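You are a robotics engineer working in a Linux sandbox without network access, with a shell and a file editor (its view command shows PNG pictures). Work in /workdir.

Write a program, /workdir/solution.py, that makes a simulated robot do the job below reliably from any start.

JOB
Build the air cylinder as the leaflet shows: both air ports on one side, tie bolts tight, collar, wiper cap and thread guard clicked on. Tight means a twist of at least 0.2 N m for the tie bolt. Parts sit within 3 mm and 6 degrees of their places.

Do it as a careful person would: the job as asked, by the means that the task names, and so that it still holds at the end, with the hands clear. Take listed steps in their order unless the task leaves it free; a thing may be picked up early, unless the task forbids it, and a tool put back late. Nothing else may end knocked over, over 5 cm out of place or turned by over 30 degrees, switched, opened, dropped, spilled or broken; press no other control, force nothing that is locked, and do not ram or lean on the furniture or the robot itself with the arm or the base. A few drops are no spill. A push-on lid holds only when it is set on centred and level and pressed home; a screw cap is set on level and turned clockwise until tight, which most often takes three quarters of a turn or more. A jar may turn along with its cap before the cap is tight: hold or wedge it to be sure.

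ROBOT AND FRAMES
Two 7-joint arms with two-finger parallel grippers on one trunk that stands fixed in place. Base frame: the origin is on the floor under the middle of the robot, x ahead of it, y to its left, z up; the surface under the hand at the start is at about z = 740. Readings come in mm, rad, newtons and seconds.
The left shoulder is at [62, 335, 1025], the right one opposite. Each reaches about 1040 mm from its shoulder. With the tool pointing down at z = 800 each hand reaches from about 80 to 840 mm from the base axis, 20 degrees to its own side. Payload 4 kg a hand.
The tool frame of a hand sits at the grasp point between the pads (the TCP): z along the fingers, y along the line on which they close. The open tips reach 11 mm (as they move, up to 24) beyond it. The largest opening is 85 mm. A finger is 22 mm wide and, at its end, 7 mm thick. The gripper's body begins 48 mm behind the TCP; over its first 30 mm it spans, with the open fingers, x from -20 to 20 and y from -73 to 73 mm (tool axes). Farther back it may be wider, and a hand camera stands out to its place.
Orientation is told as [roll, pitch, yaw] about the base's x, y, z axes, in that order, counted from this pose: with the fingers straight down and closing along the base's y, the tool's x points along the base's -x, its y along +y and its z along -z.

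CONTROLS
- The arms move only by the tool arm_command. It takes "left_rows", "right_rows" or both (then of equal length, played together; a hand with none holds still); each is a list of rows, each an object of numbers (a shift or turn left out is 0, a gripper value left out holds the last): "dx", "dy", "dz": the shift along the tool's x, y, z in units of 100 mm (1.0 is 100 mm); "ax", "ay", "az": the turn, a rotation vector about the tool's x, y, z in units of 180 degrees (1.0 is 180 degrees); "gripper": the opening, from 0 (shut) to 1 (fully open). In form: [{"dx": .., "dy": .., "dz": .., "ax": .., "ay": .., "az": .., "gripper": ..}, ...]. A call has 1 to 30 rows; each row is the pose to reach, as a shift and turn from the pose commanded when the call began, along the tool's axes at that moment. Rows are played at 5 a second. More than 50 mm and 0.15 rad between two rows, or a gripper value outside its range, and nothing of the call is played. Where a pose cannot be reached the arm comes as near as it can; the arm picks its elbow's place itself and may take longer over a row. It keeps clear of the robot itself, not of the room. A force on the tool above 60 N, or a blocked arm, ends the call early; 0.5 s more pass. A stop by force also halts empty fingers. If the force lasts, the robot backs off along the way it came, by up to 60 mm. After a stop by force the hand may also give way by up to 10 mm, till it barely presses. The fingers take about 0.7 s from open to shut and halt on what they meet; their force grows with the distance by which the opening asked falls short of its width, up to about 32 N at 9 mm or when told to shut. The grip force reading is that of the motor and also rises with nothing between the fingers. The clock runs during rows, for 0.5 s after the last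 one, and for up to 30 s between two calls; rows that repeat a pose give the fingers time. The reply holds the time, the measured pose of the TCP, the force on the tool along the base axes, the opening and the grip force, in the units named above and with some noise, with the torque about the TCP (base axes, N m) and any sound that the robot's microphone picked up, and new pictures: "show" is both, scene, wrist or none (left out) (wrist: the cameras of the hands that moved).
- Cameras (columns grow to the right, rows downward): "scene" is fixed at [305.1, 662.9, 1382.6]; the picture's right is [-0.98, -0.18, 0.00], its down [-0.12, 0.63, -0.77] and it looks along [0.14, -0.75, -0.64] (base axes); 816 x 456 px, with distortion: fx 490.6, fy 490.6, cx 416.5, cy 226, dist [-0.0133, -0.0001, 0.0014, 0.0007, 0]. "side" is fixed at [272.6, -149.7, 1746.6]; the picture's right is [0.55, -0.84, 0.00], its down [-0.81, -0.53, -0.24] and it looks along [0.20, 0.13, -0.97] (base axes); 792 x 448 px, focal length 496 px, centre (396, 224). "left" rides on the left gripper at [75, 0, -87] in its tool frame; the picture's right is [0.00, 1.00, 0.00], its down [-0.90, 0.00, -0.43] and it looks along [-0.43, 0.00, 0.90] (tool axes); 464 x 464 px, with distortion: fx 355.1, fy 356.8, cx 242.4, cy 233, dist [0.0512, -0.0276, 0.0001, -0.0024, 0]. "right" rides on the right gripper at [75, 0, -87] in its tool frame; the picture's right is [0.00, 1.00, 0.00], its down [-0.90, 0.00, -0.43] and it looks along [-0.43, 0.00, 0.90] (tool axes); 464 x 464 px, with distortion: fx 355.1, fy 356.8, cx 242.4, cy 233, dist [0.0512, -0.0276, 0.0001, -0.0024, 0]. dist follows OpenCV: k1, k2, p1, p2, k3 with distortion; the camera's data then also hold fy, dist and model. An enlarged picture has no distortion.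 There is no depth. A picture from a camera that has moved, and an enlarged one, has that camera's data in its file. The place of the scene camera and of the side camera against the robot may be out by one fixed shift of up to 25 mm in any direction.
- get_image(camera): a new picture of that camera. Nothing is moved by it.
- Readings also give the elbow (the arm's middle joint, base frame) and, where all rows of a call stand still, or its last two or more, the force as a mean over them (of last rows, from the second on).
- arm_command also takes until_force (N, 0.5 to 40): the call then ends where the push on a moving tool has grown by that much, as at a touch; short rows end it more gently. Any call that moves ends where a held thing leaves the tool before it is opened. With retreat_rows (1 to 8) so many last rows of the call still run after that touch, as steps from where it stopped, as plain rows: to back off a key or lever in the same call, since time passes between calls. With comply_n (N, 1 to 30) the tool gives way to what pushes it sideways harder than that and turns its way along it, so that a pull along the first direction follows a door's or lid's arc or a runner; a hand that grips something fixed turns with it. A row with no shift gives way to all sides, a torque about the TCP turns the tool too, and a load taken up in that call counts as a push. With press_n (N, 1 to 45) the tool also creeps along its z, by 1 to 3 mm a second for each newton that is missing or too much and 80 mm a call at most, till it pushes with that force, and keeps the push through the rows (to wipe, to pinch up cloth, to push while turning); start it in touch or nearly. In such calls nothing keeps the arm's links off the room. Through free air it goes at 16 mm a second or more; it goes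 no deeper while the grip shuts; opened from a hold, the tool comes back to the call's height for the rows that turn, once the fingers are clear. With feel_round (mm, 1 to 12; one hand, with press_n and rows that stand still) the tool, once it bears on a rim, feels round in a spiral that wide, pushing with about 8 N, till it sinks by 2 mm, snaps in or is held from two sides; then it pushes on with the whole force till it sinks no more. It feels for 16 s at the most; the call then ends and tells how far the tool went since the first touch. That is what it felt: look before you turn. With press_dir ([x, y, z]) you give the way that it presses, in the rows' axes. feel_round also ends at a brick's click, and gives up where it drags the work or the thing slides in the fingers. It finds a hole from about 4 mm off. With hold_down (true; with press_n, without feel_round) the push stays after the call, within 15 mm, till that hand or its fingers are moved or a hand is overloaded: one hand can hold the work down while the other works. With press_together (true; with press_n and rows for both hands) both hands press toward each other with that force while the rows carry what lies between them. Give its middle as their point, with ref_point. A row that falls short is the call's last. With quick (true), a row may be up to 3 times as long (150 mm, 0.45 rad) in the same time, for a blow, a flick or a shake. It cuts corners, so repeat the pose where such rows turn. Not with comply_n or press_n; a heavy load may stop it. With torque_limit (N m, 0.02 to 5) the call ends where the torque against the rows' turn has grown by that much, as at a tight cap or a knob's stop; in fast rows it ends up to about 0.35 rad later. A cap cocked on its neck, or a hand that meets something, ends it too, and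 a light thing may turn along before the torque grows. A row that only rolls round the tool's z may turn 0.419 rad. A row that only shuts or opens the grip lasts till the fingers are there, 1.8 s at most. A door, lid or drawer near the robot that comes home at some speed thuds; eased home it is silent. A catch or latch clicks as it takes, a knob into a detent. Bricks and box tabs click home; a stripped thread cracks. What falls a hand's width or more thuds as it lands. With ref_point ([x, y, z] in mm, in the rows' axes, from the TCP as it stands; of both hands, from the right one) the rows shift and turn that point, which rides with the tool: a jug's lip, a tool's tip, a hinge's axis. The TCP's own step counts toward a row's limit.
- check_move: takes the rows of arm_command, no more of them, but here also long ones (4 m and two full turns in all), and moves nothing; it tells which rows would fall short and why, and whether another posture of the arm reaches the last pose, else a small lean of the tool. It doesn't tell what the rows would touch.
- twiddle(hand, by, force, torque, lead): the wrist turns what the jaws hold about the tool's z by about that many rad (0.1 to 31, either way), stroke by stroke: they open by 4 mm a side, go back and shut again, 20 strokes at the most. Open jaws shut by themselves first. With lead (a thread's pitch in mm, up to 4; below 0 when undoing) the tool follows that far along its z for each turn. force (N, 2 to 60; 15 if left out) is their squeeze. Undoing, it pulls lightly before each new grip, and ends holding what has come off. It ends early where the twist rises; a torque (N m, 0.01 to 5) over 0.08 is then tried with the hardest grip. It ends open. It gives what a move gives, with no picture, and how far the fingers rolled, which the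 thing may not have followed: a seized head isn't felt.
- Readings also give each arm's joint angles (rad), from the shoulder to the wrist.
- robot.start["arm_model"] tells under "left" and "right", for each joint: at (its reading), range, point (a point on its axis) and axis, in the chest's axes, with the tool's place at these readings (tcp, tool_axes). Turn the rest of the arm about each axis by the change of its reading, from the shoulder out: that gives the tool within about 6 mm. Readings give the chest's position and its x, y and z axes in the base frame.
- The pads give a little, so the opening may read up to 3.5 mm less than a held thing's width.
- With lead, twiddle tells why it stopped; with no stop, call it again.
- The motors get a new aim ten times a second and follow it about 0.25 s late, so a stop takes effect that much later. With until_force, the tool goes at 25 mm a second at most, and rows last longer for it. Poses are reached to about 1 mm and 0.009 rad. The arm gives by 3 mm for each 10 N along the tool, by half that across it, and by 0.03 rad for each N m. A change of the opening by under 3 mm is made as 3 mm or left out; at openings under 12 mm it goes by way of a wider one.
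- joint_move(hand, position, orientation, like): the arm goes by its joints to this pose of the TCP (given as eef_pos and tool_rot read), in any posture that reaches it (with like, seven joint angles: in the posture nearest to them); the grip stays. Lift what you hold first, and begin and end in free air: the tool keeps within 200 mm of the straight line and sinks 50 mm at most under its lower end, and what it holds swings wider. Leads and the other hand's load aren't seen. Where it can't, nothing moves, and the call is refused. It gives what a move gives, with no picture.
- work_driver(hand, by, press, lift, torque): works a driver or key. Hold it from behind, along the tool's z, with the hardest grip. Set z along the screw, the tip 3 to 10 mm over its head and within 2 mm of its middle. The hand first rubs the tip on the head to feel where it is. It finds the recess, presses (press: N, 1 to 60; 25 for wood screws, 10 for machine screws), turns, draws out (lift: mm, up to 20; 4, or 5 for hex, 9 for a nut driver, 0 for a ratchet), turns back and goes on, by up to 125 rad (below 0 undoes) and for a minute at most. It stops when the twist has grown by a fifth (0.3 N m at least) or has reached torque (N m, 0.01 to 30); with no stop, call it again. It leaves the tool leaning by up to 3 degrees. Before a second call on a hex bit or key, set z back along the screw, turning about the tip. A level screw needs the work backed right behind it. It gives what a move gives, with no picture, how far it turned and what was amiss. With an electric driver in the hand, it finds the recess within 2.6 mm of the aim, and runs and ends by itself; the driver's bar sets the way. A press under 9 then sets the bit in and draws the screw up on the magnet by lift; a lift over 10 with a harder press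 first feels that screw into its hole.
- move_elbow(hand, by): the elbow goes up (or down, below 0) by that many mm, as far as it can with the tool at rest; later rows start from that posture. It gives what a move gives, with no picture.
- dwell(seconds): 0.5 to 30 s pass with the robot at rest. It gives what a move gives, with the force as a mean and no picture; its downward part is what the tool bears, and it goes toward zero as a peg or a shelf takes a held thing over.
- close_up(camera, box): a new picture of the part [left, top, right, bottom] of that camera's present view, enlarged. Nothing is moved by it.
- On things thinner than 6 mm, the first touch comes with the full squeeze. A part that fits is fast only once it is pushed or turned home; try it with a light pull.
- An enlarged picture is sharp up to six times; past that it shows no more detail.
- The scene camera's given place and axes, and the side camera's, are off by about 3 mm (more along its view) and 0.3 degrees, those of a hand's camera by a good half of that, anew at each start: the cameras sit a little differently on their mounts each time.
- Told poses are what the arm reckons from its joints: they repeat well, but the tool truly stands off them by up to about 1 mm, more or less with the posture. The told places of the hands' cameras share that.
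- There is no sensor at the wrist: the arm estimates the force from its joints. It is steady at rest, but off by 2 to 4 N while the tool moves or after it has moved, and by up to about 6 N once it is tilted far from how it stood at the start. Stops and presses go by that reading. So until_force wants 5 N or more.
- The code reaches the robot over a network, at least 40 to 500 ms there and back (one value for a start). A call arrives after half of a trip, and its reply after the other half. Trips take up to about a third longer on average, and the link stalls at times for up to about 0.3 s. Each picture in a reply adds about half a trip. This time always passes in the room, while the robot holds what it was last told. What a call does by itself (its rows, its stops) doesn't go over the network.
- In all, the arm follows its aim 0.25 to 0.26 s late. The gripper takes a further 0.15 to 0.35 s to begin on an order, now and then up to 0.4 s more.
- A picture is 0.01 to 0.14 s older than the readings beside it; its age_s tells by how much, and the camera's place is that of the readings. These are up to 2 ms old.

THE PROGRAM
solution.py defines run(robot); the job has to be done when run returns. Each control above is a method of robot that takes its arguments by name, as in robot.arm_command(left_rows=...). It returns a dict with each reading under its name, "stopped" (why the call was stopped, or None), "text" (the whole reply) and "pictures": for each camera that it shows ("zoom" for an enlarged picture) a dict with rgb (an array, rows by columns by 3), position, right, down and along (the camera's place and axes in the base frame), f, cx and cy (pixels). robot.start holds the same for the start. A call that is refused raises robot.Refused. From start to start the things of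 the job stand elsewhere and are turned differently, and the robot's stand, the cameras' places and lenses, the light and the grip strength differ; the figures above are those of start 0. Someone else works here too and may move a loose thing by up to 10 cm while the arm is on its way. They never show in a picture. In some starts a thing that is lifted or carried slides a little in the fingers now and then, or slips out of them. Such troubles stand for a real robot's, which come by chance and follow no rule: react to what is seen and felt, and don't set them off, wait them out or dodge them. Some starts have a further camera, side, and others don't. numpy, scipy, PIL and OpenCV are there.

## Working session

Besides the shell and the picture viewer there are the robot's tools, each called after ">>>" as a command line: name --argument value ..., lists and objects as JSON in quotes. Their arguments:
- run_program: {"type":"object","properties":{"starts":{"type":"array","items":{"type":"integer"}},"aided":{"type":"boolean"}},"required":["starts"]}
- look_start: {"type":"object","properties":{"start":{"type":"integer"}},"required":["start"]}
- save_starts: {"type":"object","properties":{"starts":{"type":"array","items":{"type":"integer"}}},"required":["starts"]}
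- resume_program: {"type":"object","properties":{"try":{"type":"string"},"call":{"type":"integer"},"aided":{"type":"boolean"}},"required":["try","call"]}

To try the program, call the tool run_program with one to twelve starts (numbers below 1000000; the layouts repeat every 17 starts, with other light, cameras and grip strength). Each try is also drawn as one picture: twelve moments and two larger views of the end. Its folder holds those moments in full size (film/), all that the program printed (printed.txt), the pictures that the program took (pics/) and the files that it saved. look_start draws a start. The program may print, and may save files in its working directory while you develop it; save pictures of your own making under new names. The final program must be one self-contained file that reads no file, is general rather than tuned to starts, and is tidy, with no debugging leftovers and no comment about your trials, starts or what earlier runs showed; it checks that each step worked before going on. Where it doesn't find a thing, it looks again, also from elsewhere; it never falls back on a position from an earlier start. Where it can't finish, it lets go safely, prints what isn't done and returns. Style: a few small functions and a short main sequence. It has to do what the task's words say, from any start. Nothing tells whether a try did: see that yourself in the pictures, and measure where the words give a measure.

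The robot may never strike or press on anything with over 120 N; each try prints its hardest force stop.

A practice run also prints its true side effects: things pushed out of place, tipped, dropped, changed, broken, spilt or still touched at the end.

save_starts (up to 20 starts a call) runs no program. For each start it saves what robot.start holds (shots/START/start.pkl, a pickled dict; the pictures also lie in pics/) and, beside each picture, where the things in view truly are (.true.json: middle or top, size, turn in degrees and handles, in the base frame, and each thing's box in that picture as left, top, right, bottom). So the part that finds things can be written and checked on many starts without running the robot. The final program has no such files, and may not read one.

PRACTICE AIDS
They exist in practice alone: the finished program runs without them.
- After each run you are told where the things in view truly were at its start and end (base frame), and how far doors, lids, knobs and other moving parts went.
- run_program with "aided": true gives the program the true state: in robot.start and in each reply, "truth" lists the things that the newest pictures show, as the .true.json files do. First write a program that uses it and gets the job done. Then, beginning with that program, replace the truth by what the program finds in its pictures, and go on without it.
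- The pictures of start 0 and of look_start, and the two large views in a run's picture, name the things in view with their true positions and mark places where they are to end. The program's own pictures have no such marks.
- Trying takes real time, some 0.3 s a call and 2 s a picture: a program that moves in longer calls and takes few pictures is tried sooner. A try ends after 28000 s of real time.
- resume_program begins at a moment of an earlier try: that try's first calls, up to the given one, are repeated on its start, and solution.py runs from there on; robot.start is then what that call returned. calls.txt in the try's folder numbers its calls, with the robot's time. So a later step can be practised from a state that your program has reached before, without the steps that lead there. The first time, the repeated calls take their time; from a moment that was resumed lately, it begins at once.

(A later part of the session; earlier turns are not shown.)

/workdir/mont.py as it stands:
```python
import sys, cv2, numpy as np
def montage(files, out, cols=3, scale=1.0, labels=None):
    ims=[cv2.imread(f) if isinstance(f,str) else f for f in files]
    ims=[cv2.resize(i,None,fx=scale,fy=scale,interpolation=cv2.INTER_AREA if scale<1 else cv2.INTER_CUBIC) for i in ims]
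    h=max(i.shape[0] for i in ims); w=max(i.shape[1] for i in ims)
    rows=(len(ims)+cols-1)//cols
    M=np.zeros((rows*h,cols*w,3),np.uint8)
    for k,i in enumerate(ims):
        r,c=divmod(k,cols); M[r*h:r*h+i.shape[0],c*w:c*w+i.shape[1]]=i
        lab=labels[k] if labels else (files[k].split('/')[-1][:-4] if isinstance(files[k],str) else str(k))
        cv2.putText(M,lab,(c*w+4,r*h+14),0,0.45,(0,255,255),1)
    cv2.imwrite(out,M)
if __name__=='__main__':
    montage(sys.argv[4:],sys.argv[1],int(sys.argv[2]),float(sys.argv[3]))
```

```bash
cd /workdir && cat src/h_job.py; cat dev.py; cat build.py; cat ed.py; cat x3.py
```

```text
# ---------------------------------------------------------------- the job

# The steps of the leaflet: each part, and where it sits above the underside of the base.
STACK = (('barrel seal', 34), ('bumper ring', 40), ('piston rod', 24.5), ('piston seal', 53.7), ('guide ring', 63),
         ('magnet ring', 73), ('piston seal', 81), ('piston disc', 89.7), ('collar', 98), ('barrel', 38),
         ('stepped seal', 128), ('head', 131))
TOP = (('guide bush', 152), ('wiper cap', 169), ('thread guard', 185))
CROSSWISE = (0, 2, 1, 3)  # the corners of the head, in the order in which their bolts are worked on
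BOLT_START = 30           # the height of a bolt's tip where its thread takes
RUN_DOWN = 33.5           # how far a bolt turns until it is about to bear on the head
TIGHT = 0.32              # N m
ATTEMPTS = 8


def seat(bench, name, height, corner=None):
    """The pose that a part is to have on the cylinder."""
    anchor = bench.anchor()
    place = np.zeros(3) if corner is None else rz(corner * np.pi / 2) @ HOLE
    return Part(name, np.append(anchor.point(place)[:2], bench.base.at[2] + height), anchor.Q)


def seated(part, goal):
    twist = abs(heading(part.Q @ goal.Q.T)) if part.shape.plate else 0
    return abs(part.at[2] - goal.at[2]) < 3 and gap(part.at, goal.at) < 5 and tilt(part.Q) < 0.08 and twist < 0.022


def over_seat(view, home):
    """The pose at or above its seat in which the view shows a part best, and the score. A short part may hang askew."""
    def settle(guesses, reach):
        part = max((judge(view, guess, reach) for guess in guesses), key=lambda t: t[0])[1]
        at, Q, _ = view.fit(part.gauge, part.at, part.Q, 1, (0.4, 0.4, 2, 0.03, 0.03, 0.03))
        sunk = home.at[2] - at[2] + part.shape.radius * tilt(Q)
        score, part = judge(view, Part(home.name, at, Q), 0)
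        return score * (sunk < 2.5 or tilt(Q) < 0.08), part

    found = [settle([home.raised(h) for h in np.arange(-3, 48, 1.5)], 0.7)]
    if found[0][0] < 0.25 and home.shape.height < 20:
        found.append(settle([Part(home.name, home.at + (h + slope * home.shape.radius) * UP, rz(a) @ ry(slope))
                             for h, a, slope in product(np.arange(0, 44, 3), SPINS[::3], (0.15, 0.3))], 2.5))
    return max(found, key=lambda t: t[0])


def inspect(cell, goal):
    """Looks for a part on the cylinder, from a second side unless it is seen in the pose that `goal()` gives."""
    face, yaws, found = goal().shape.face[2] * UP, SPINS, [(0.18, None)]
    for _ in range(2):
        arm = view_cylinder(cell, cell.arms, goal().at + face + 10 * UP, yaws)
        home = goal()
        view = arm.zoom(np.vstack([home.showpiece(), home.raised(45).showpiece()]), 6)
        score, part = over_seat(view.hide(cell.bench.in_front_of(None, (home.at + face)[2])), home)
        found.append((score * (1.3 if seated(part, home) else 1), part))
        if score > 0.18 and seated(part, home):
            break
        yaws = yaws[np.cos(yaws - heading(arm.R @ DOWN)) < 0.4]
    return max(found, key=lambda t: t[0])[1]


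def press_home(cell, part, home, force):
    """Pushes a part down with the tips of the fingers, which straddle the rod; one of them meets its high side."""
    opening, top = 2 * part.shape.face[0] + 2.3, part.shape.height
    above = part.at[2] - home.at[2] + 20
    hand, spins = cloud(opening + 10, opening), np.array([rz(a) for a in SPINS])
    relief, options = cell.bench.relief(cell.bench.flush_with(part)), []
    for arm, lean in product(cell.arms, (0, 0.3, -0.3, 0.56, -0.56, 0.7, -0.7)):
        R = spins @ tool(0, lean)
        at = home.at + top * UP - R @ [11 * np.sign(lean), 0, tip(opening)]
        costs = effort(arm, relief, at, R, hand, above) + cell.change_over(arm) + 20 * abs(spins[..., 0] @ part.Q[:, 2])
        options.append((costs.min(), arm, at[costs.argmin()], R[costs.argmin()]))
    cost, arm, at, R = min(options, key=lambda t: t[0])
    if np.isfinite(cost):
        cell.travel(arm, at + above * UP, R, opening + 11)
        arm.grip(opening)
        arm.move(at - 3 * UP, step=3, touch=6)
        arm.press(force)
        arm.rise(15)
        arm.grip(opening + 11)


def best_plan(cell, parts, goal, entry):
    """The plan for that one of the parts which is best brought to the goal, and the part. A fallen one comes first."""
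    options = [(plan_carry(cell, part, goal, entry, RECIPES[part.name]), part) for part in parts]
    return min(options, key=lambda t: t[0].cost + 12 * t[1].upright)


def fetch(cell, goal, astray=None):
    """Carries a loose part to the cylinder; by way of the table if it has fallen over, or if one arm can't.

    `astray` is a part that sits badly on the cylinder, and is to be set on anew.
    """
    bench, name = cell.bench, goal().name
    entry = max(s[:, 2].max() for part in bench.built for s in part.solids())
    if not astray and name in bench.missing():
        raise Trouble(f'a {name} is not found')
    for detours_left in (2, 1, 0):
        plan, part = best_plan(cell, [astray] if astray else [part for part in bench.loose if part.name == name], goal(), entry)
        bar = plan.cost + 8 if not part.upright and name != 'tie bolt' else plan.cost - 6
        if astray or bar < 2 or not detours_left:
            break
        detour, spot = plan_aside(cell, part)
        if detour.cost + 12 * (not spot or not spot.upright) >= bar:
            break
        set_aside(cell, part, detour, spot)
    if plan.arm is None:
        if name in ('barrel', 'guide bush') and tilt(part.Q) > 1.3:
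            part.reverse()
        raise Trouble(f'no arm can bring the {name} to the cylinder')
    if cell.witness is not plan.arm:
        view_cylinder(cell, [plan.arm], bench.anchor().point([0, 0, 40]))
    pick(cell, part, plan)
    put(cell, plan, goal, entry)


def mount(cell, attempt, name, height, corner=None):
    """Sets one part in its place and checks that it sits there."""
    def goal():
        return seat(cell.bench, name, height, corner)

    def unclicked():
        return RECIPES[name].clicks and attempt < 3 and not any('snap' in arm.sounds for arm in cell.arms)

    part = inspect(cell, goal) if attempt else None
    if part is None or attempt % 2 == 0 and not seated(part, goal()):
        for arm in cell.arms:
            arm.sounds = ''
        if attempt and part is None:
            retrieve(cell, name)
        fetch(cell, goal, part)
        part = inspect(cell, goal)
    if part and (unclicked() or not seated(part, goal())) and name != 'tie bolt':
        press_home(cell, part, goal(), min(25 + 5 * attempt, 40))
        part = inspect(cell, goal)
    if part is None:
        raise Trouble(f'the {name} is not seen on the cylinder')
    if not seated(part, goal()) or unclicked():
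        raise Trouble(f'the {name} is not home')
    cell.bench.built.append(Part(name, goal().at, rz(heading(part.Q))))


def screw(cell, bolt, angle):
    """Turns a bolt clockwise by `angle`, or until it is tight. Returns how far it went and whether it is tight."""
    grasp, spins = upright_grasp('tie bolt', 0, 151, 24.8), np.array([rz(a) for a in SPINS])
    at, R = tool_pose(grasp, bolt, spins)
    relief = cell.bench.relief([bolt] + cell.bench.flush_with(bolt))
    costs = np.array([effort(arm, relief, at, R, cloud(38, 24.6), 30) + arm.strain(at, rz(1.3) @ R) + arm.strain(at, rz(-1.3) @ R)
                      + cell.change_over(arm) for arm in cell.arms])
    i, k = np.unravel_index(costs.argmin(), costs.shape)
    arm = cell.arms[i]
    cell.travel(arm, at[k] + 30 * UP, R[k], 38)
    locate_cylinder(cell, arm)
    if arm.move(tool_pose(grasp, bolt)[0], step=4, touch=6):
        raise arm.mishap('the fingers do not get down round the knob')
    turned, stopped = 0, ''
    while angle - turned > 0.2 and not stopped:
        reply = cell.robot.twiddle(hand=arm.hand, by=float(min(angle - turned, 31)), force=25, torque=TIGHT, lead=1)
        turned, stopped = turned + reply['fingers rolled'], arm.read(reply)
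        bolt.at = bolt.at - reply['fingers rolled'] / (2 * np.pi) * UP
    arm.rise(25)
    return turned, 'torque' in stopped


def tighten(cell, attempt):
    """Runs the bolts down, then goes round them crosswise until none of them gives any more."""
    bolts = [part for part in cell.bench.built if part.name == 'tie bolt']
    for bolt in bolts:
        left = RUN_DOWN - (cell.bench.base.at[2] + BOLT_START - bolt.at[2]) * 2 * np.pi
        if left > 1:
            screw(cell, bolt, left)
    for _ in range(8):
        results = [screw(cell, bolt, 2.5) for bolt in bolts]
        if all(tight and turned < 1 for turned, tight in results):
            return
    raise Trouble('the bolts do not get tight')


def get_ready(cell, attempt):
    """Finds the parts, calibrates the cameras, and brings the base within reach of both arms if it is far off."""
    for arm in cell.arms:
        arm.read(cell.robot.move_elbow(hand=arm.hand, by=100))
    survey(cell, attempt)
    for name in cell.bench.missing() * bool(cell.bench.built):
        retrieve(cell, name)
    if cell.bench.missing():
        raise Trouble('not found: ' + ', '.join(cell.bench.missing()))
    for arm in cell.arms[::-1]:
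        if not arm.correction.any():
            calibrate(cell, arm)
    base = cell.bench.base
    if remoteness(cell, base.at) > 80:
        plan, spot = plan_aside(cell, base)
        if plan.arm and remoteness(cell, spot.at) < remoteness(cell, base.at) - 50:
            set_aside(cell, base, plan, spot)


def persist(cell, task, *args):
    """Carries out a task. After a trouble it empties the hand, looks the bench over, and tries again."""
    for attempt in range(ATTEMPTS):
        try:
            put_back(cell)
            if attempt and task is not get_ready:
                survey(cell, attempt - 1)
            return task(cell, attempt, *args)
        except cell.faults as fault:
            print(f'Trouble: {fault}')
    raise Trouble('it went wrong too often')


def leave(cell):
    """Lets go of whatever is held, and takes the hands clear."""
    for step in (put_back, set_down, Cell.park):
        try:
            step(cell)
        except cell.faults as fault:
            print(f'Trouble: {fault}')


def run(robot):
    cell = Cell(robot)
    steps = [('find the parts', get_ready)]
    steps += [(f'mount the {name}', mount, name, height) for name, height in STACK]
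    steps += [(f'set in tie bolt {k + 1}', mount, 'tie bolt', BOLT_START, corner) for k, corner in enumerate(CROSSWISE)]
    steps += [('tighten the tie bolts', tighten)]
    steps += [(f'mount the {name}', mount, name, height) for name, height in TOP]
    try:
        while steps:
            persist(cell, *steps[0][1:])
            steps.pop(0)
        print('The cylinder is assembled.')
    except Trouble:
        print('Not done: ' + '; '.join(step[0] for step in steps))
    leave(cell)


# ================= development only
import time as _time, pickle as _pickle, base64 as _b64, traceback as _tb, os as _os
np.set_printoptions(precision=2, suppress=True, linewidth=250)
_LOG = open('log.txt', 'w'); _S = dict(calls=0, t=0, depth=0)
def log(*a): print(*a, file=_LOG, flush=True)
def _deg(Q): return np.degrees([-Q[1, 2], Q[0, 2], heading(Q)]).round(1)
class _Robot:
    def __init__(s, r): s.r = r; s.start = r.start; s.Refused = r.Refused
    def __getattr__(s, name):
        def call(**kw):
            _S['calls'] += 1
            try: r = getattr(s.r, name)(**kw)
            except s.r.Refused as e:
                log(f"  #{_S['calls']} {name} REFUSED {e}"); raise
            _S.setdefault('replies', {})[_S['calls']] = (name, {k: ({c: {x: y for x, y in p.items() if x != 'rgb'} for c, p in v.items()} if k == 'pictures' else v) for k, v in r.items()})
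            _S['t'] = r.get('t', _S['t']); h = kw.get('hand') or kw.get('camera') or ('left' if 'left_rows' in kw else 'right')
            if name in ('close_up', 'get_image'): log(f"  #{_S['calls']} {name} {h}")
            else:
                extra = ' '.join(f'{k}={kw[k]}' for k in ('until_force', 'press_n', 'by') if k in kw)
                log(f"  #{_S['calls']} {name[:5]} {h[0]} t{r['t']} n{len(kw.get(h + '_rows', []))} {extra} p{r[h + '_eef_pos']} F{r[h + '_force']} w{r[h + '_width']}",
                    *([f"rolled {r['fingers rolled']}"] if 'fingers rolled' in r else []), *(['STOP ' + r['stopped'][:70]] if r['stopped'] else []), *([f"HEARD {r['heard']}"] if r.get('heard') else []))
            return r
        return call
_read = Arm.read
def _read2(self, reply, aim=None):
    old = getattr(self, 'aim', None)
    try: return _read(self, reply, aim)
    finally:
        if aim and old and not reply['stopped']: _S.setdefault('errs', []).append((np.linalg.norm(aim[0] - old[0]), *(self.at - aim[0]), *Rotation.from_matrix(self.R @ aim[1].T).as_rotvec()))
        if 'short' in reply['text'] or 'not reach' in reply['text']: log('   TEXT', [l for l in reply['text'].split('\n') if 'short' in l])
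Arm.read = _read2
_fit = View.fit
def _fit2(self, shape, at, Q, *a, **k):
    r = _fit(self, shape, at, Q, *a, **k); name = ([n for n in SHAPES if SHAPES[n] is shape] + ['tie bolt'])[0]; p = Part(name, r[0], r[1])
    try: extra = f'col {colour_match(self, p):.2f} vis {self.in_sight(p):.2f}'
    except Exception: extra = ''
    log(f"    fit {name} {r[0]} moved {r[0] - at} rot {_deg(r[1])} score {r[2]:.2f} {extra}")
    _S.setdefault('fits', []).append((_S['calls'], name, at, Q, r[0], r[1], r[2], self.eye, self.axes, self.grey, np.packbits(self.hidden)))
    return r
View.fit = _fit2
_search = View.search
def _search2(self, shape, at, Q, reach, pivot=np.inf):
    r = _search(self, shape, at, Q, reach, pivot)
    if pivot < 1000:
        log(f'    tip search {reach} moved {r[0] - at} score {r[1]:.2f}')
        if reach < 10: _S.setdefault('fits', []).append((_S['calls'], 'tip', at, Q, r[0], Q, r[1], self.eye, self.axes, self.grey, np.packbits(self.hidden)))
    return r
View.search = _search2
def _wrap(name, show):
    f = globals()[name]
    def g(*a, **k):
        log(f'>> {name}', show(*a, **k)); r = f(*a, **k)
        if name in ('inspect',): log(f'<< {name}', r and (r.at - a[1]().at, _deg(r.Q @ a[1]().Q.T)))
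        if name in ('survey',):
            log('<< survey missing', a[0].bench.missing(), 'rack', a[0].bench.rack[0], '; '.join(f'{p.name} {p.at.round()} {tilt(p.Q):.2f}' for p in a[0].bench.built + a[0].bench.loose))
        if name == 'calibrate': log('<< cal', a[1].correction)
        if name == 'measure_load': log('<< load', a[0].load.at, 'world tilt', _deg(a[0].held().Q))
        if name == 'measure_tip': log('<< tip', a[0].held().at, _S.get('last_search'))
        if name == 'screw': log('<< screw', r)
        return r
    globals()[name] = g
def _lean(plan, part): return round(float(np.arccos(-tool_pose(plan.grasp, part)[1][2, 2])), 2)
_wrap('pick', lambda c, part, plan: f'{part.name} {part.at} {plan.arm.hand} cost {plan.cost:.1f} lean {_lean(plan, part)} rise {plan.rise:.0f}')
_wrap('put', lambda c, plan, goal, entry: f'goal {goal().at} entry {entry:.0f}')
for _n in ('inspect', 'survey', 'calibrate', 'measure_load', 'measure_tip', 'screw', 'press_home', 'set_aside'): _wrap(_n, lambda *a, **k: '')
_persist = persist
def _dump(cell):
    b = cell.bench; P = lambda L: [(p.name, p.at.tolist(), p.Q.tolist()) for p in L]
    return dict(rack=[x.tolist() for x in b.rack], leaflet=[x.tolist() for x in b.leaflet], loose=P(b.loose), built=P(b.built),
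                arms=[(a.correction.tolist(), a.grey.tolist(), a.mount.tolist(), {k: a.lens[k] for k in ('f', 'cx', 'cy')}) for a in cell.arms])
def persist(cell, task, *args):
    _S['step'] = _S.get('step', -1) + 1
    if RESUME and _S['step'] < RESUME['step']: return
    if RESUME and _S['step'] == RESUME['step']:
        b = cell.bench; P = lambda L: [Part(n, np.array(a), np.array(Q)) for n, a, Q in L]
        b.rack, b.leaflet = [tuple(map(np.array, RESUME[k])) for k in ('rack', 'leaflet')]; b.loose, b.built = P(RESUME['loose']), P(RESUME['built'])
        for a, (c, g, m, l) in zip(cell.arms, RESUME['arms']): a.correction, a.grey, a.mount = np.array(c), np.array(g), np.array(m)
    log(f"==== step {_S['step']} {task.__name__} {args} call {_S['calls']} t {_S['t']} real {_time.time() - _S['t0']:.0f}")
    if cell.bench.rack: _S.setdefault('states', {})[_S['step']] = dict(_dump(cell), step=_S['step'], call=_S['calls'])
    if _S['step'] > LAST: raise Trouble('stop')
    if task is tighten and SKIP: return
    return _persist(cell, task, *args)
_print = print
def print(*a, **k):
    if 'file' not in k: log('!!', *a); _print(f"[{_S.get('step')}#{_S['calls']}]", str(a[0])[:90])
    else: _print(*a, **k)
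_run = run
_judge = judge
def judge(view, part, reach):
    r = _judge(view, part, reach)
    if reach in (0.7, 2.5) and _S.get('judged') is not None: _S['judged'].append((r[0], r[1], view))
    return r
_inspect = inspect
def inspect(cell, goal):
    _S['judged'] = []; r = _inspect(cell, goal)
    judged, _S['judged'] = _S['judged'], None
    if judged:
        s, p, v = max(judged, key=lambda t: t[0]); log(f'   judged {s:.2f} dz {p.at[2] - goal().at[2]:.1f} col {colour_match(v, p):.2f} vis {v.in_sight(p):.2f}')
        if r is None: _S.setdefault('fits', []).append((_S['calls'], p.name, goal().at, p.Q, p.at, p.Q, s, v.eye, v.axes, v.grey, np.packbits(v.hidden)))
    return r
def run(robot):
    _S['t0'] = _time.time()
    if RESUME:
        _S['calls'] = RESUME['call']
        robot.start['pictures'] = {h: dict(RESUME['arms'][i][3], rgb=np.zeros((464, 464, 3))) for i, h in enumerate(('left', 'right'))}
    try: _run(_Robot(robot))
    except Exception:
        log(_tb.format_exc()); _print(_tb.format_exc()[-500:])
    _pickle.dump({k: _S.get(k) for k in ('fits', 'states', 'errs', 'replies', 'exams')}, open('dev.pkl', 'wb'))
    import resource; _print('MB', resource.getrusage(resource.RUSAGE_SELF).ru_maxrss // 1024, 't', _S['t'], 'real', round(_time.time() - _S['t0']), 'calls', _S['calls'])
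_identify = Bench.identify
def _identify2(self, views, name, near):
    t0 = _time.time(); r = _identify(self, views, name, near)
    log(f'<< identify {name} near {np.round(near)} views {len(views)} score {r[0]:.2f}', r[1] and (r[1].middle, r[1].Q[:, 2]), f'{_time.time() - t0:.0f}s')
    P = lambda L: [(p.name, p.at, p.Q) for p in L]
    _S.setdefault('exams', []).append(dict(call=_S['calls'], name=name, near=near, score=r[0], part=r[1] and (r[1].at, r[1].Q), bench=(self.rack, self.leaflet, P(self.loose), P(self.built)),
        views=[(v.told, v.eye, v.axes, v.grey, np.packbits(v.hand)) for v in views]))
    return r
Bench.identify = _identify2
_plan_aside = plan_aside
def plan_aside(cell, part):
    t0 = _time.time(); r = _plan_aside(cell, part)
    log(f'<< plan_aside {part.name} cost {r[0].cost:.1f}', r[1] and (r[1].at, r[1].Q[:, 2], r[0].recipe.width), f'{_time.time() - t0:.0f}s'); return r
_best_plan = best_plan
def best_plan(*a):
    t0 = _time.time(); r = _best_plan(*a); log(f'<< best_plan cost {r[0].cost:.1f} {_time.time() - t0:.0f}s'); return r
# usage: build.py [final] [skip] [last=N] [resume=runs/dir:step]
import sys,glob,pickle
a=dict((x.split('=')+[1])[:2] for x in sys.argv[1:])
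s=''.join(open(f).read() for f in sorted(glob.glob('/workdir/src/*.py')))
if 'final' not in a:
    res=None
    if 'resume' in a:
        d,k=a['resume'].split(':'); res=pickle.load(open(d+'/dev.pkl','rb'))['states'][int(k)]; print('resume at call',res['call'])
    s+=f"\n\nSKIP={'skip' in a}; LAST={a.get('last',99)}; RESUME={res!r}\n"+open('/workdir/dev.py').read()
    if 'extra' in a: s+=open(a['extra']).read()
compile(s,'solution.py','exec'); open('/workdir/solution.py','w').write(s); print(len(s.split('\n')),'lines')
def sub(p,a,b,n=1):
    s=open(p).read(); assert a in s,(p,a); open(p,'w').write(s.replace(a,b) if n==0 else s.replace(a,b,n))
def between(p,a,b,new):
    s=open(p).read(); i=s.index(a); j=s.index(b,i) if b else len(s); open(p,'w').write(s[:i]+new+s[j:])
A_,B_,C_,D_,E_,F_,G_,H_=['/workdir/src/'+n for n in ('a_geometry.py','b_view.py','c_find.py','d_bench.py','e_arm.py','f_plan.py','g_moves.py','h_job.py')]

# experiment: drop parts and survey
import json as _json
def run(robot):
    _S['t0'] = _time.time(); r = _Robot(robot); cell = Cell(r)
    rng = np.random.default_rng(int(robot.start['left_eef_pos'][0] * 10)); truths = []
    _pic = Arm.picture
    try:
        persist(cell, get_ready)
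        rounds = [['thread guard', 'tie bolt', 'collar'], ['guide bush', 'tie bolt', 'wiper cap'], ['barrel', 'stepped seal', 'piston seal'], ['piston rod', 'piston disc', 'bumper ring']]
        for names in rounds:
            for name in names:
                try:
                    parts = [p for p in cell.bench.loose if p.name == name and tilt(p.Q) < 0.1]
                    if not parts: continue
                    part = parts[0]; base = cell.bench.base
                    goal = Part(name, base.at + 140 * UP, LEVEL)
                    plan = plan_carry(cell, part, goal, 940, RECIPES[name])
                    if plan.arm is None: continue
                    source = part.at.copy(); pick(cell, part, plan); arm = plan.arm
                    at, R = tool_pose(arm.load, goal.raised(72), plan.spin)
                    arm.move(*way_up(arm, *arm.aim, np.vstack([cloud(OPEN, 0)[0][::3], *arm.load.solids()]), CRUISE)[-1])
                    k = rng.uniform(0.1, 0.9); j = arm.joints + k * (arm.posture(at, R) - arm.joints)
                    p, Q = (x[0] for x in arm.poses(j[None]))
                    arm.jump(p, Q, j); log('DROP', name, arm.held().at); arm.grip(spread(name))
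                    if RECIPES[name].inside: arm.grip(13)
                except cell.faults as f:
                    log('!!', f); put_back(cell)
            _S['step'] += 1; log(f"==== step {_S['step']} drop")
            _S.setdefault('states', {})[_S['step']] = dict(_dump(cell), step=_S['step'], call=_S['calls'])
            fc = globals()['fallen_candidates']; globals()['fallen_candidates'] = lambda v, n: []
            survey(cell, 0)
        cell.park()
    except Exception:
        log(_tb.format_exc()); _print(_tb.format_exc()[-500:])
    _pickle.dump({k: _S.get(k) for k in ('fits', 'states', 'errs', 'replies')}, open('dev.pkl', 'wb'))
```

```bash
cd /workdir && cat t4.py; cat lg.sh; cat sf.py; ls; ls runs | tail -30
```

```text
# offline planner test
from ol import *
G=src(); globals().update(G)
import pickle,sys
class FR:
    class Refused(Exception): pass
    start=pickle.load(open('shots/0/start.pkl','rb'))
B=pickle.load(open('benches.pkl','rb'))
def mk(s):
    c=Cell(FR()); b=c.bench; b.rack,b.leaflet=B[s][:2]; b.loose=[Part(*t) for t in B[s][2]]; b.built=[Part(*t) for t in B[s][3]]
    for a in c.arms: a.at=a.rest*1.
    return c
def lean(plan,part): 
    R=tool_pose(plan.grasp,part)[1]; return np.arccos(-R[2,2])
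def one(s):
    c=mk(s); b=c.bench; out=[]; t0=time.time()
    base=b.base
    out.append(f'L{s%17} base {base.at[:2].round()} rem {remoteness(c,base.at):.0f}')
    if remoteness(c,base.at)>80:
        p,g=plan_aside(c,base); out.append(f'MOVE {g.at[:2].round()} {p.cost:.1f}'); b.built[0]=g
    line=[]
    for name,h,*corner in [*STACK,*[('tie bolt',30,k) for k in CROSSWISE],*TOP]:
        goal=seat(b,name,h,*corner); entry=max(x[:,2].max() for p in b.built for x in p.solids())
        plan,part=min(((plan_carry(c,p,goal,entry,RECIPES[name]),p) for p in b.loose if p.name==name),key=lambda t:t[0].cost)
        line.append(f'{name.split()[-1][:3]}:'+(f'{plan.arm.hand[0]}{plan.cost:.1f}'+(f'/{lean(plan,part):.2f}' if lean(plan,part)>0.01 else '') if plan.arm else 'NONE'+str(part.at[:2].round())))
        if plan.cost>8:
            d,g=plan_aside(c,part)
            if d.cost<plan.cost-6: b.loose.remove(part); b.loose.append(g); line[-1]+=f'[aside {d.cost:.1f}/{lean(d,part):.2f} {g.at[:2].round()}'; part=g; plan=plan_carry(c,g,goal,entry,RECIPES[name]); line[-1]+=f' then {plan.cost:.1f}]'
        b.loose.remove(part)
        k=plan_look(c,c.arms,goal.point([0,0,goal.shape.face[2]]),SPINS,(0.3,.15,.45,0),(200,240,280,330))[0]
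        if k>3: line[-1]+=f'(look {k:.1f})'
        b.built.append(goal)
    return ' '.join(out+[' '.join(line)+f' t{time.time()-t0:.0f}'])
if __name__=='__main__':
    from multiprocessing import Pool
    for r in Pool(os.cpu_count()).imap(one,sorted(B,key=lambda s:s%17)): print(r,flush=True)
#!/bin/bash
# lg.sh run_start from to
d=$(ls -d runs/${1/_/_start})
awk -v a=$2 -v b=$3 '/^  #/{c=substr($1,2)+0} c>=a && c<=b' $d/log.txt | sed -e 's/arm_c/c/; s/until_force=/uf/; s/  */ /g' | cut -c1-${4:-170}
# show fits: sf.py runs/dir [from] [to] [name]
import sys,ol,pickle,cv2,numpy as np,glob
from mont import montage
g=ol.src()
def fits(d,lo=0,hi=1e9,name=''):
    D=pickle.load(open(d+'/dev.pkl','rb')); zs=sorted(glob.glob(d+'/pics/*zoom.png'),key=lambda f:int(f.split('/')[-1].split('_')[0]))
    calls=[int(l.split()[0].strip('#')) for l in open(d+'/log.txt') if l.split()[1:2]==['close_up']]
    zs=zs[len(zs)-len(calls):]
    for f in D['fits']:
        if lo<=f[0]<=hi and name in f[1] and f[0] in calls:
            v=g['View'](ol.load(zs[calls.index(f[0])])); v.eye,v.axes,v.grey=f[7:10]; v.hidden=np.unpackbits(f[10])[:v.hidden.size].reshape(v.hidden.shape).copy()
            yield f,v
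if __name__=='__main__':
    ims,labs=[],[]
    for spec in sys.argv[1:]:
        a=spec.split(':'); d=glob.glob('runs/'+a[0].replace('_','_*')+'*')[0]
        for f,v in fits(d,int(a[1]) if a[1:] else 0,int(a[2]) if a[2:] else int(a[1]) if a[1:] else 1e9,a[3] if a[3:] else ''):
            im=ol.draw(v,[(g['SHAPES']['tie bolt'] if f[1]=='tip' else g['Part'](f[1],f[4],f[5]).gauge,f[4],f[5],(0,255,0))],1.0)
            cs=cv2.findContours(v.hidden,cv2.RETR_EXTERNAL,cv2.CHAIN_APPROX_SIMPLE)[0]; cv2.drawContours(im,cs,-1,(0,0,255),1)
            ims.append(im); labs.append(f'{a[0]} #{f[0]} {f[1]} {f[6]:.2f}')
    n=len(ims); montage(ims,'m1.png',min(n,3 if n<=9 else 4),1.0 if n<=9 else 0.8,labs); print(n)
ba.py
ba2.py
benches.pkl
build.py
calL0.npy
cand.pkl
core.py
dev.py
dv.py
e1.py
e2.py
e3.py
e4.py
e5.py
ed.py
exp1.py
exp2.py
exp3.py
exp3_full.py
exp4.py
exp5.py
exp_common.py
fitlib.py
lay.py
lg.sh
m1.png
m2.png
meas.py
mont.py
ol.py
pics
runs
sf.py
shots
slides.py
slips.py
solution.py
src
src_bak1
src_bak2
src_bak3
start0
t1.py
t10.py
t11.py
t12.py
t13.py
t14.py
t15.py
t16.py
t17.py
t18.pkl
t18.py
t19.py
t2.py
t20.py
t21.py
t22.py
t3.py
t4.py
t5.py
t6.py
t7.py
t8.py
t9.py
vt.py
x1.py
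x2.py
x3.py
xlib.py
032_start37
033_start34
033_start35
033_start36
033_start37
034_start36
035_start38
035_start39
035_start40
035_start41
036_start43
036_start44
036_start45
036_start48
037_start51
037_start53
037_start56
037_start58
037_start59
037_start61
037_start63
037_start66
038_start68
038_start69
038_start71
038_start72
038_start73
038_start75
038_start76
038_start77
```

```bash
cd /workdir && cp -r src src_bak4 && sed -i 's/p,g=plan_aside(c,base); out/p,g=plan_aside(c,base); out/' t4.py && time python3 t4.py 2>&1 | cut -c1-420
```

```text
L0 base [447. 127.] rem 0 sea:l1.3 rin:l1.3/0.15 rod:r1.8/0.15 sea:r3.8/0.75 rin:r4.4/0.75 rin:l3.0/0.75 sea:r3.9/0.75 dis:l1.9/0.07 col:l1.2 bar:l0.8 sea:l4.6 hea:r2.5/0.07 bol:l1.3/0.07 bol:l2.0/0.15 bol:r2.2/0.45 bol:l3.3/0.52 bus:r3.2 cap:r7.6/0.15 gua:r2.9/0.15 t6
L1 base [450.  60.] rem 0 sea:r0.8 rin:l1.2/0.15 rod:r1.3/0.07 sea:r3.4/0.75 rin:r4.0/0.75 rin:l3.0/0.75 sea:r3.0/0.75 dis:l1.8 col:r2.3/0.30 bar:l0.8 sea:l4.6 hea:r1.5/0.07 bol:r0.8/0.07 bol:r1.4/0.15 bol:r1.6 bol:l1.6/0.07 bus:r3.1 cap:l3.8/0.15 gua:r2.0/0.07 t6
L2 base [539.  83.] rem 13 sea:r1.2 rin:r1.2 rod:r2.5/0.52 sea:l3.1/0.75 rin:r3.0/0.75 rin:l3.9/0.75 sea:r3.4/0.75 dis:l1.2 col:r1.6/0.07 bar:l0.7 sea:l5.3 hea:r1.1/0.07 bol:r1.6/0.15 bol:l2.6/0.45 bol:r2.2/0.45 bol:r3.2/0.30 bus:r3.9 cap:r2.6 gua:r1.7 t7
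L3 base [517.  12.] rem 0 sea:r1.3 rin:l0.6 rod:r0.7 sea:r3.0/0.75 rin:r3.0/0.75 rin:r3.9/0.75 sea:r3.0/0.75 dis:r1.6/0.15 col:r2.0/0.30 bar:l0.9 sea:l4.5 hea:r2.0/0.30 bol:r1.4/0.07 bol:r2.0/0.15 bol:r2.3/0.45 bol:r1.9/0.15 bus:r2.5 cap:r2.9 gua:r1.9/0.07 t7
L4 base [520.  95.] rem 7 sea:r0.8 rin:l1.1/0.15 rod:r1.1/0.15 sea:r3.4/0.75 rin:r3.1/0.75 rin:l3.0/0.75 sea:r3.4/0.75 dis:r1.7 col:r1.8/0.15 bar:l0.7 sea:l5.1 hea:r1.8/0.30 bol:r1.0/0.15 bol:l1.6/0.07 bol:l1.8/0.15 bol:l3.2/0.52 bus:r3.5 cap:r2.8 gua:r1.8 t6
L5 base [604.  71.] rem 56 sea:r2.0 rin:l1.2 rod:r1.3/0.07 sea:r3.3/0.75 rin:l5.7/0.60 rin:l3.0/0.75 sea:r3.3/0.75 dis:r1.5/0.15 col:r1.8/0.15 bar:l1.9/0.30 sea:l4.6 hea:r2.6/0.45 bol:r2.5/0.45 bol:r3.2/0.52 bol:r3.8/0.60 bol:r2.7/0.45 bus:l3.0 cap:r4.1/0.07 gua:r2.0/0.15 t6
L6 base [ 622. -230.] rem 174 MOVE [532.  86.] 2.5 sea:r2.3 rin:l1.1/0.07 rod:r2.9/0.43 sea:r3.0/0.75 rin:r5.9/0.75 rin:l3.4/0.75 sea:l3.1/0.75 dis:l1.7/0.15 col:r1.1 bar:l1.3 sea:r4.7 hea:l0.8 bol:r1.7/0.15 bol:r2.8/0.45 bol:r3.4/0.30 bol:r2.4/0.15 bus:l3.1/0.07 cap:l2.9 gua:r2.7/0.15 t6
L7 base [623. -31.] rem 131 MOVE [542. -62.] 2.0 sea:r1.2 rin:l1.0 rod:r0.8/0.07 sea:l3.4/0.75 rin:r3.4/0.75 rin:l3.2/0.75 sea:l5.9/0.60 dis:r1.0 col:r1.5/0.07 bar:l1.5/0.15 sea:l4.5 hea:r0.8 bol:r1.7 bol:r1.8 bol:r1.6/0.07 bol:r1.8/0.15 bus:r2.5 cap:l3.8/0.15 gua:r1.8/0.15 t6
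L8 base [411. -32.] rem 0 sea:r1.7 rin:r1.6/0.30 rod:r0.5 sea:l3.8/0.75 rin:r5.2/0.75 rin:l3.1/0.75 sea:r5.1/0.60 dis:r2.9/0.07 col:r2.2/0.30 bar:r0.7 sea:l5.4 hea:r1.6/0.15 bol:r0.6 bol:r0.7/0.07 bol:r1.1 bol:r1.0 bus:r2.6 cap:r3.5/0.07 gua:r1.8/0.15 t5
L10 base [710.  31.] rem 439 MOVE [638.  15.] 6.0 sea:r1.9 rin:r0.8/0.07 rod:r1.3/0.07 sea:r3.0/0.75 rin:r3.0/0.75 rin:l3.4/0.75 sea:l3.0/0.75 dis:r1.6/0.07 col:l1.3/0.07 bar:l1.2/0.15 sea:l3.1 hea:r5.4/0.45 bol:l4.5/0.60 bol:r2.4/0.30 bol:r3.0/0.45 bol:r3.9/0.60 bus:l5.7/0.30 cap:NONE[563. -16.][aside 2.6/0.30 [494.   3.] then 2.8] gua:r2.0/0.15 t7
L12 base [ 499. -123.] rem 10 sea:r1.7 rin:r1.1/0.07 rod:r2.4/0.45 sea:r3.0/0.75 rin:r3.3/0.60 rin:l3.0/0.75 sea:r3.4/0.75 dis:r10.6/0.07 col:r1.1 bar:l1.5/0.15 sea:l4.5 hea:r0.8 bol:r1.3 bol:r1.3 bol:r1.6/0.07 bol:r1.6/0.07 bus:r3.1/0.15 cap:l2.5 gua:r1.8/0.07 t6
L13 base [536.  19.] rem 0 sea:r1.2 rin:r0.6 rod:r2.0/0.30 sea:l3.0/0.75 rin:r3.0/0.75 rin:l3.5/0.75 sea:l3.5/0.75 dis:r2.2 col:l1.5 bar:l0.9 sea:l4.5 hea:r0.9 bol:r1.5/0.15 bol:r2.5/0.15 bol:r2.3/0.30 bol:r1.7/0.15 bus:l2.5 cap:l3.7/0.07 gua:r1.7 t6
L15 base [558.  30.] rem 0 sea:r1.5 rin:r0.9/0.07 rod:r1.0/0.15 sea:r3.6/0.75 rin:r3.9/0.75 rin:l3.4/0.75 sea:l7.9/0.75 dis:l1.7/0.15 col:l1.1 bar:l0.8 sea:l5.4 hea:r0.9 bol:r1.5/0.15 bol:l3.5/0.60 bol:r3.0/0.45 bol:r2.8/0.15 bus:l2.5 cap:NONE[ 934. -188.][aside 6.2/0.60 [ 496. -106.] then 2.5] gua:r1.1/0.07 t7
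L16 base [554. -17.] rem 0 sea:r0.9 rin:l1.2/0.07 rod:NONE[ 724. -405.][aside 3.4/0.28 [489. 165.] then 3.0] sea:l3.1/0.75 rin:r3.5/0.60 rin:l3.0/0.75 sea:r3.1/0.60 dis:r1.8/0.30 col:r2.1/0.07 bar:l1.5/0.07 sea:r5.1 hea:r1.1 bol:r1.9/0.30 bol:r2.1/0.15 bol:r1.8/0.15 bol:r1.9/0.15 bus:l2.9 cap:r2.9/0.07 gua:r2.0/0.15 t9
real	0m49.215s
user	1m29.652s
sys	0m3.312s
```

```bash
cd /workdir && python3 build.py skip
```

```text
1876 lines
```

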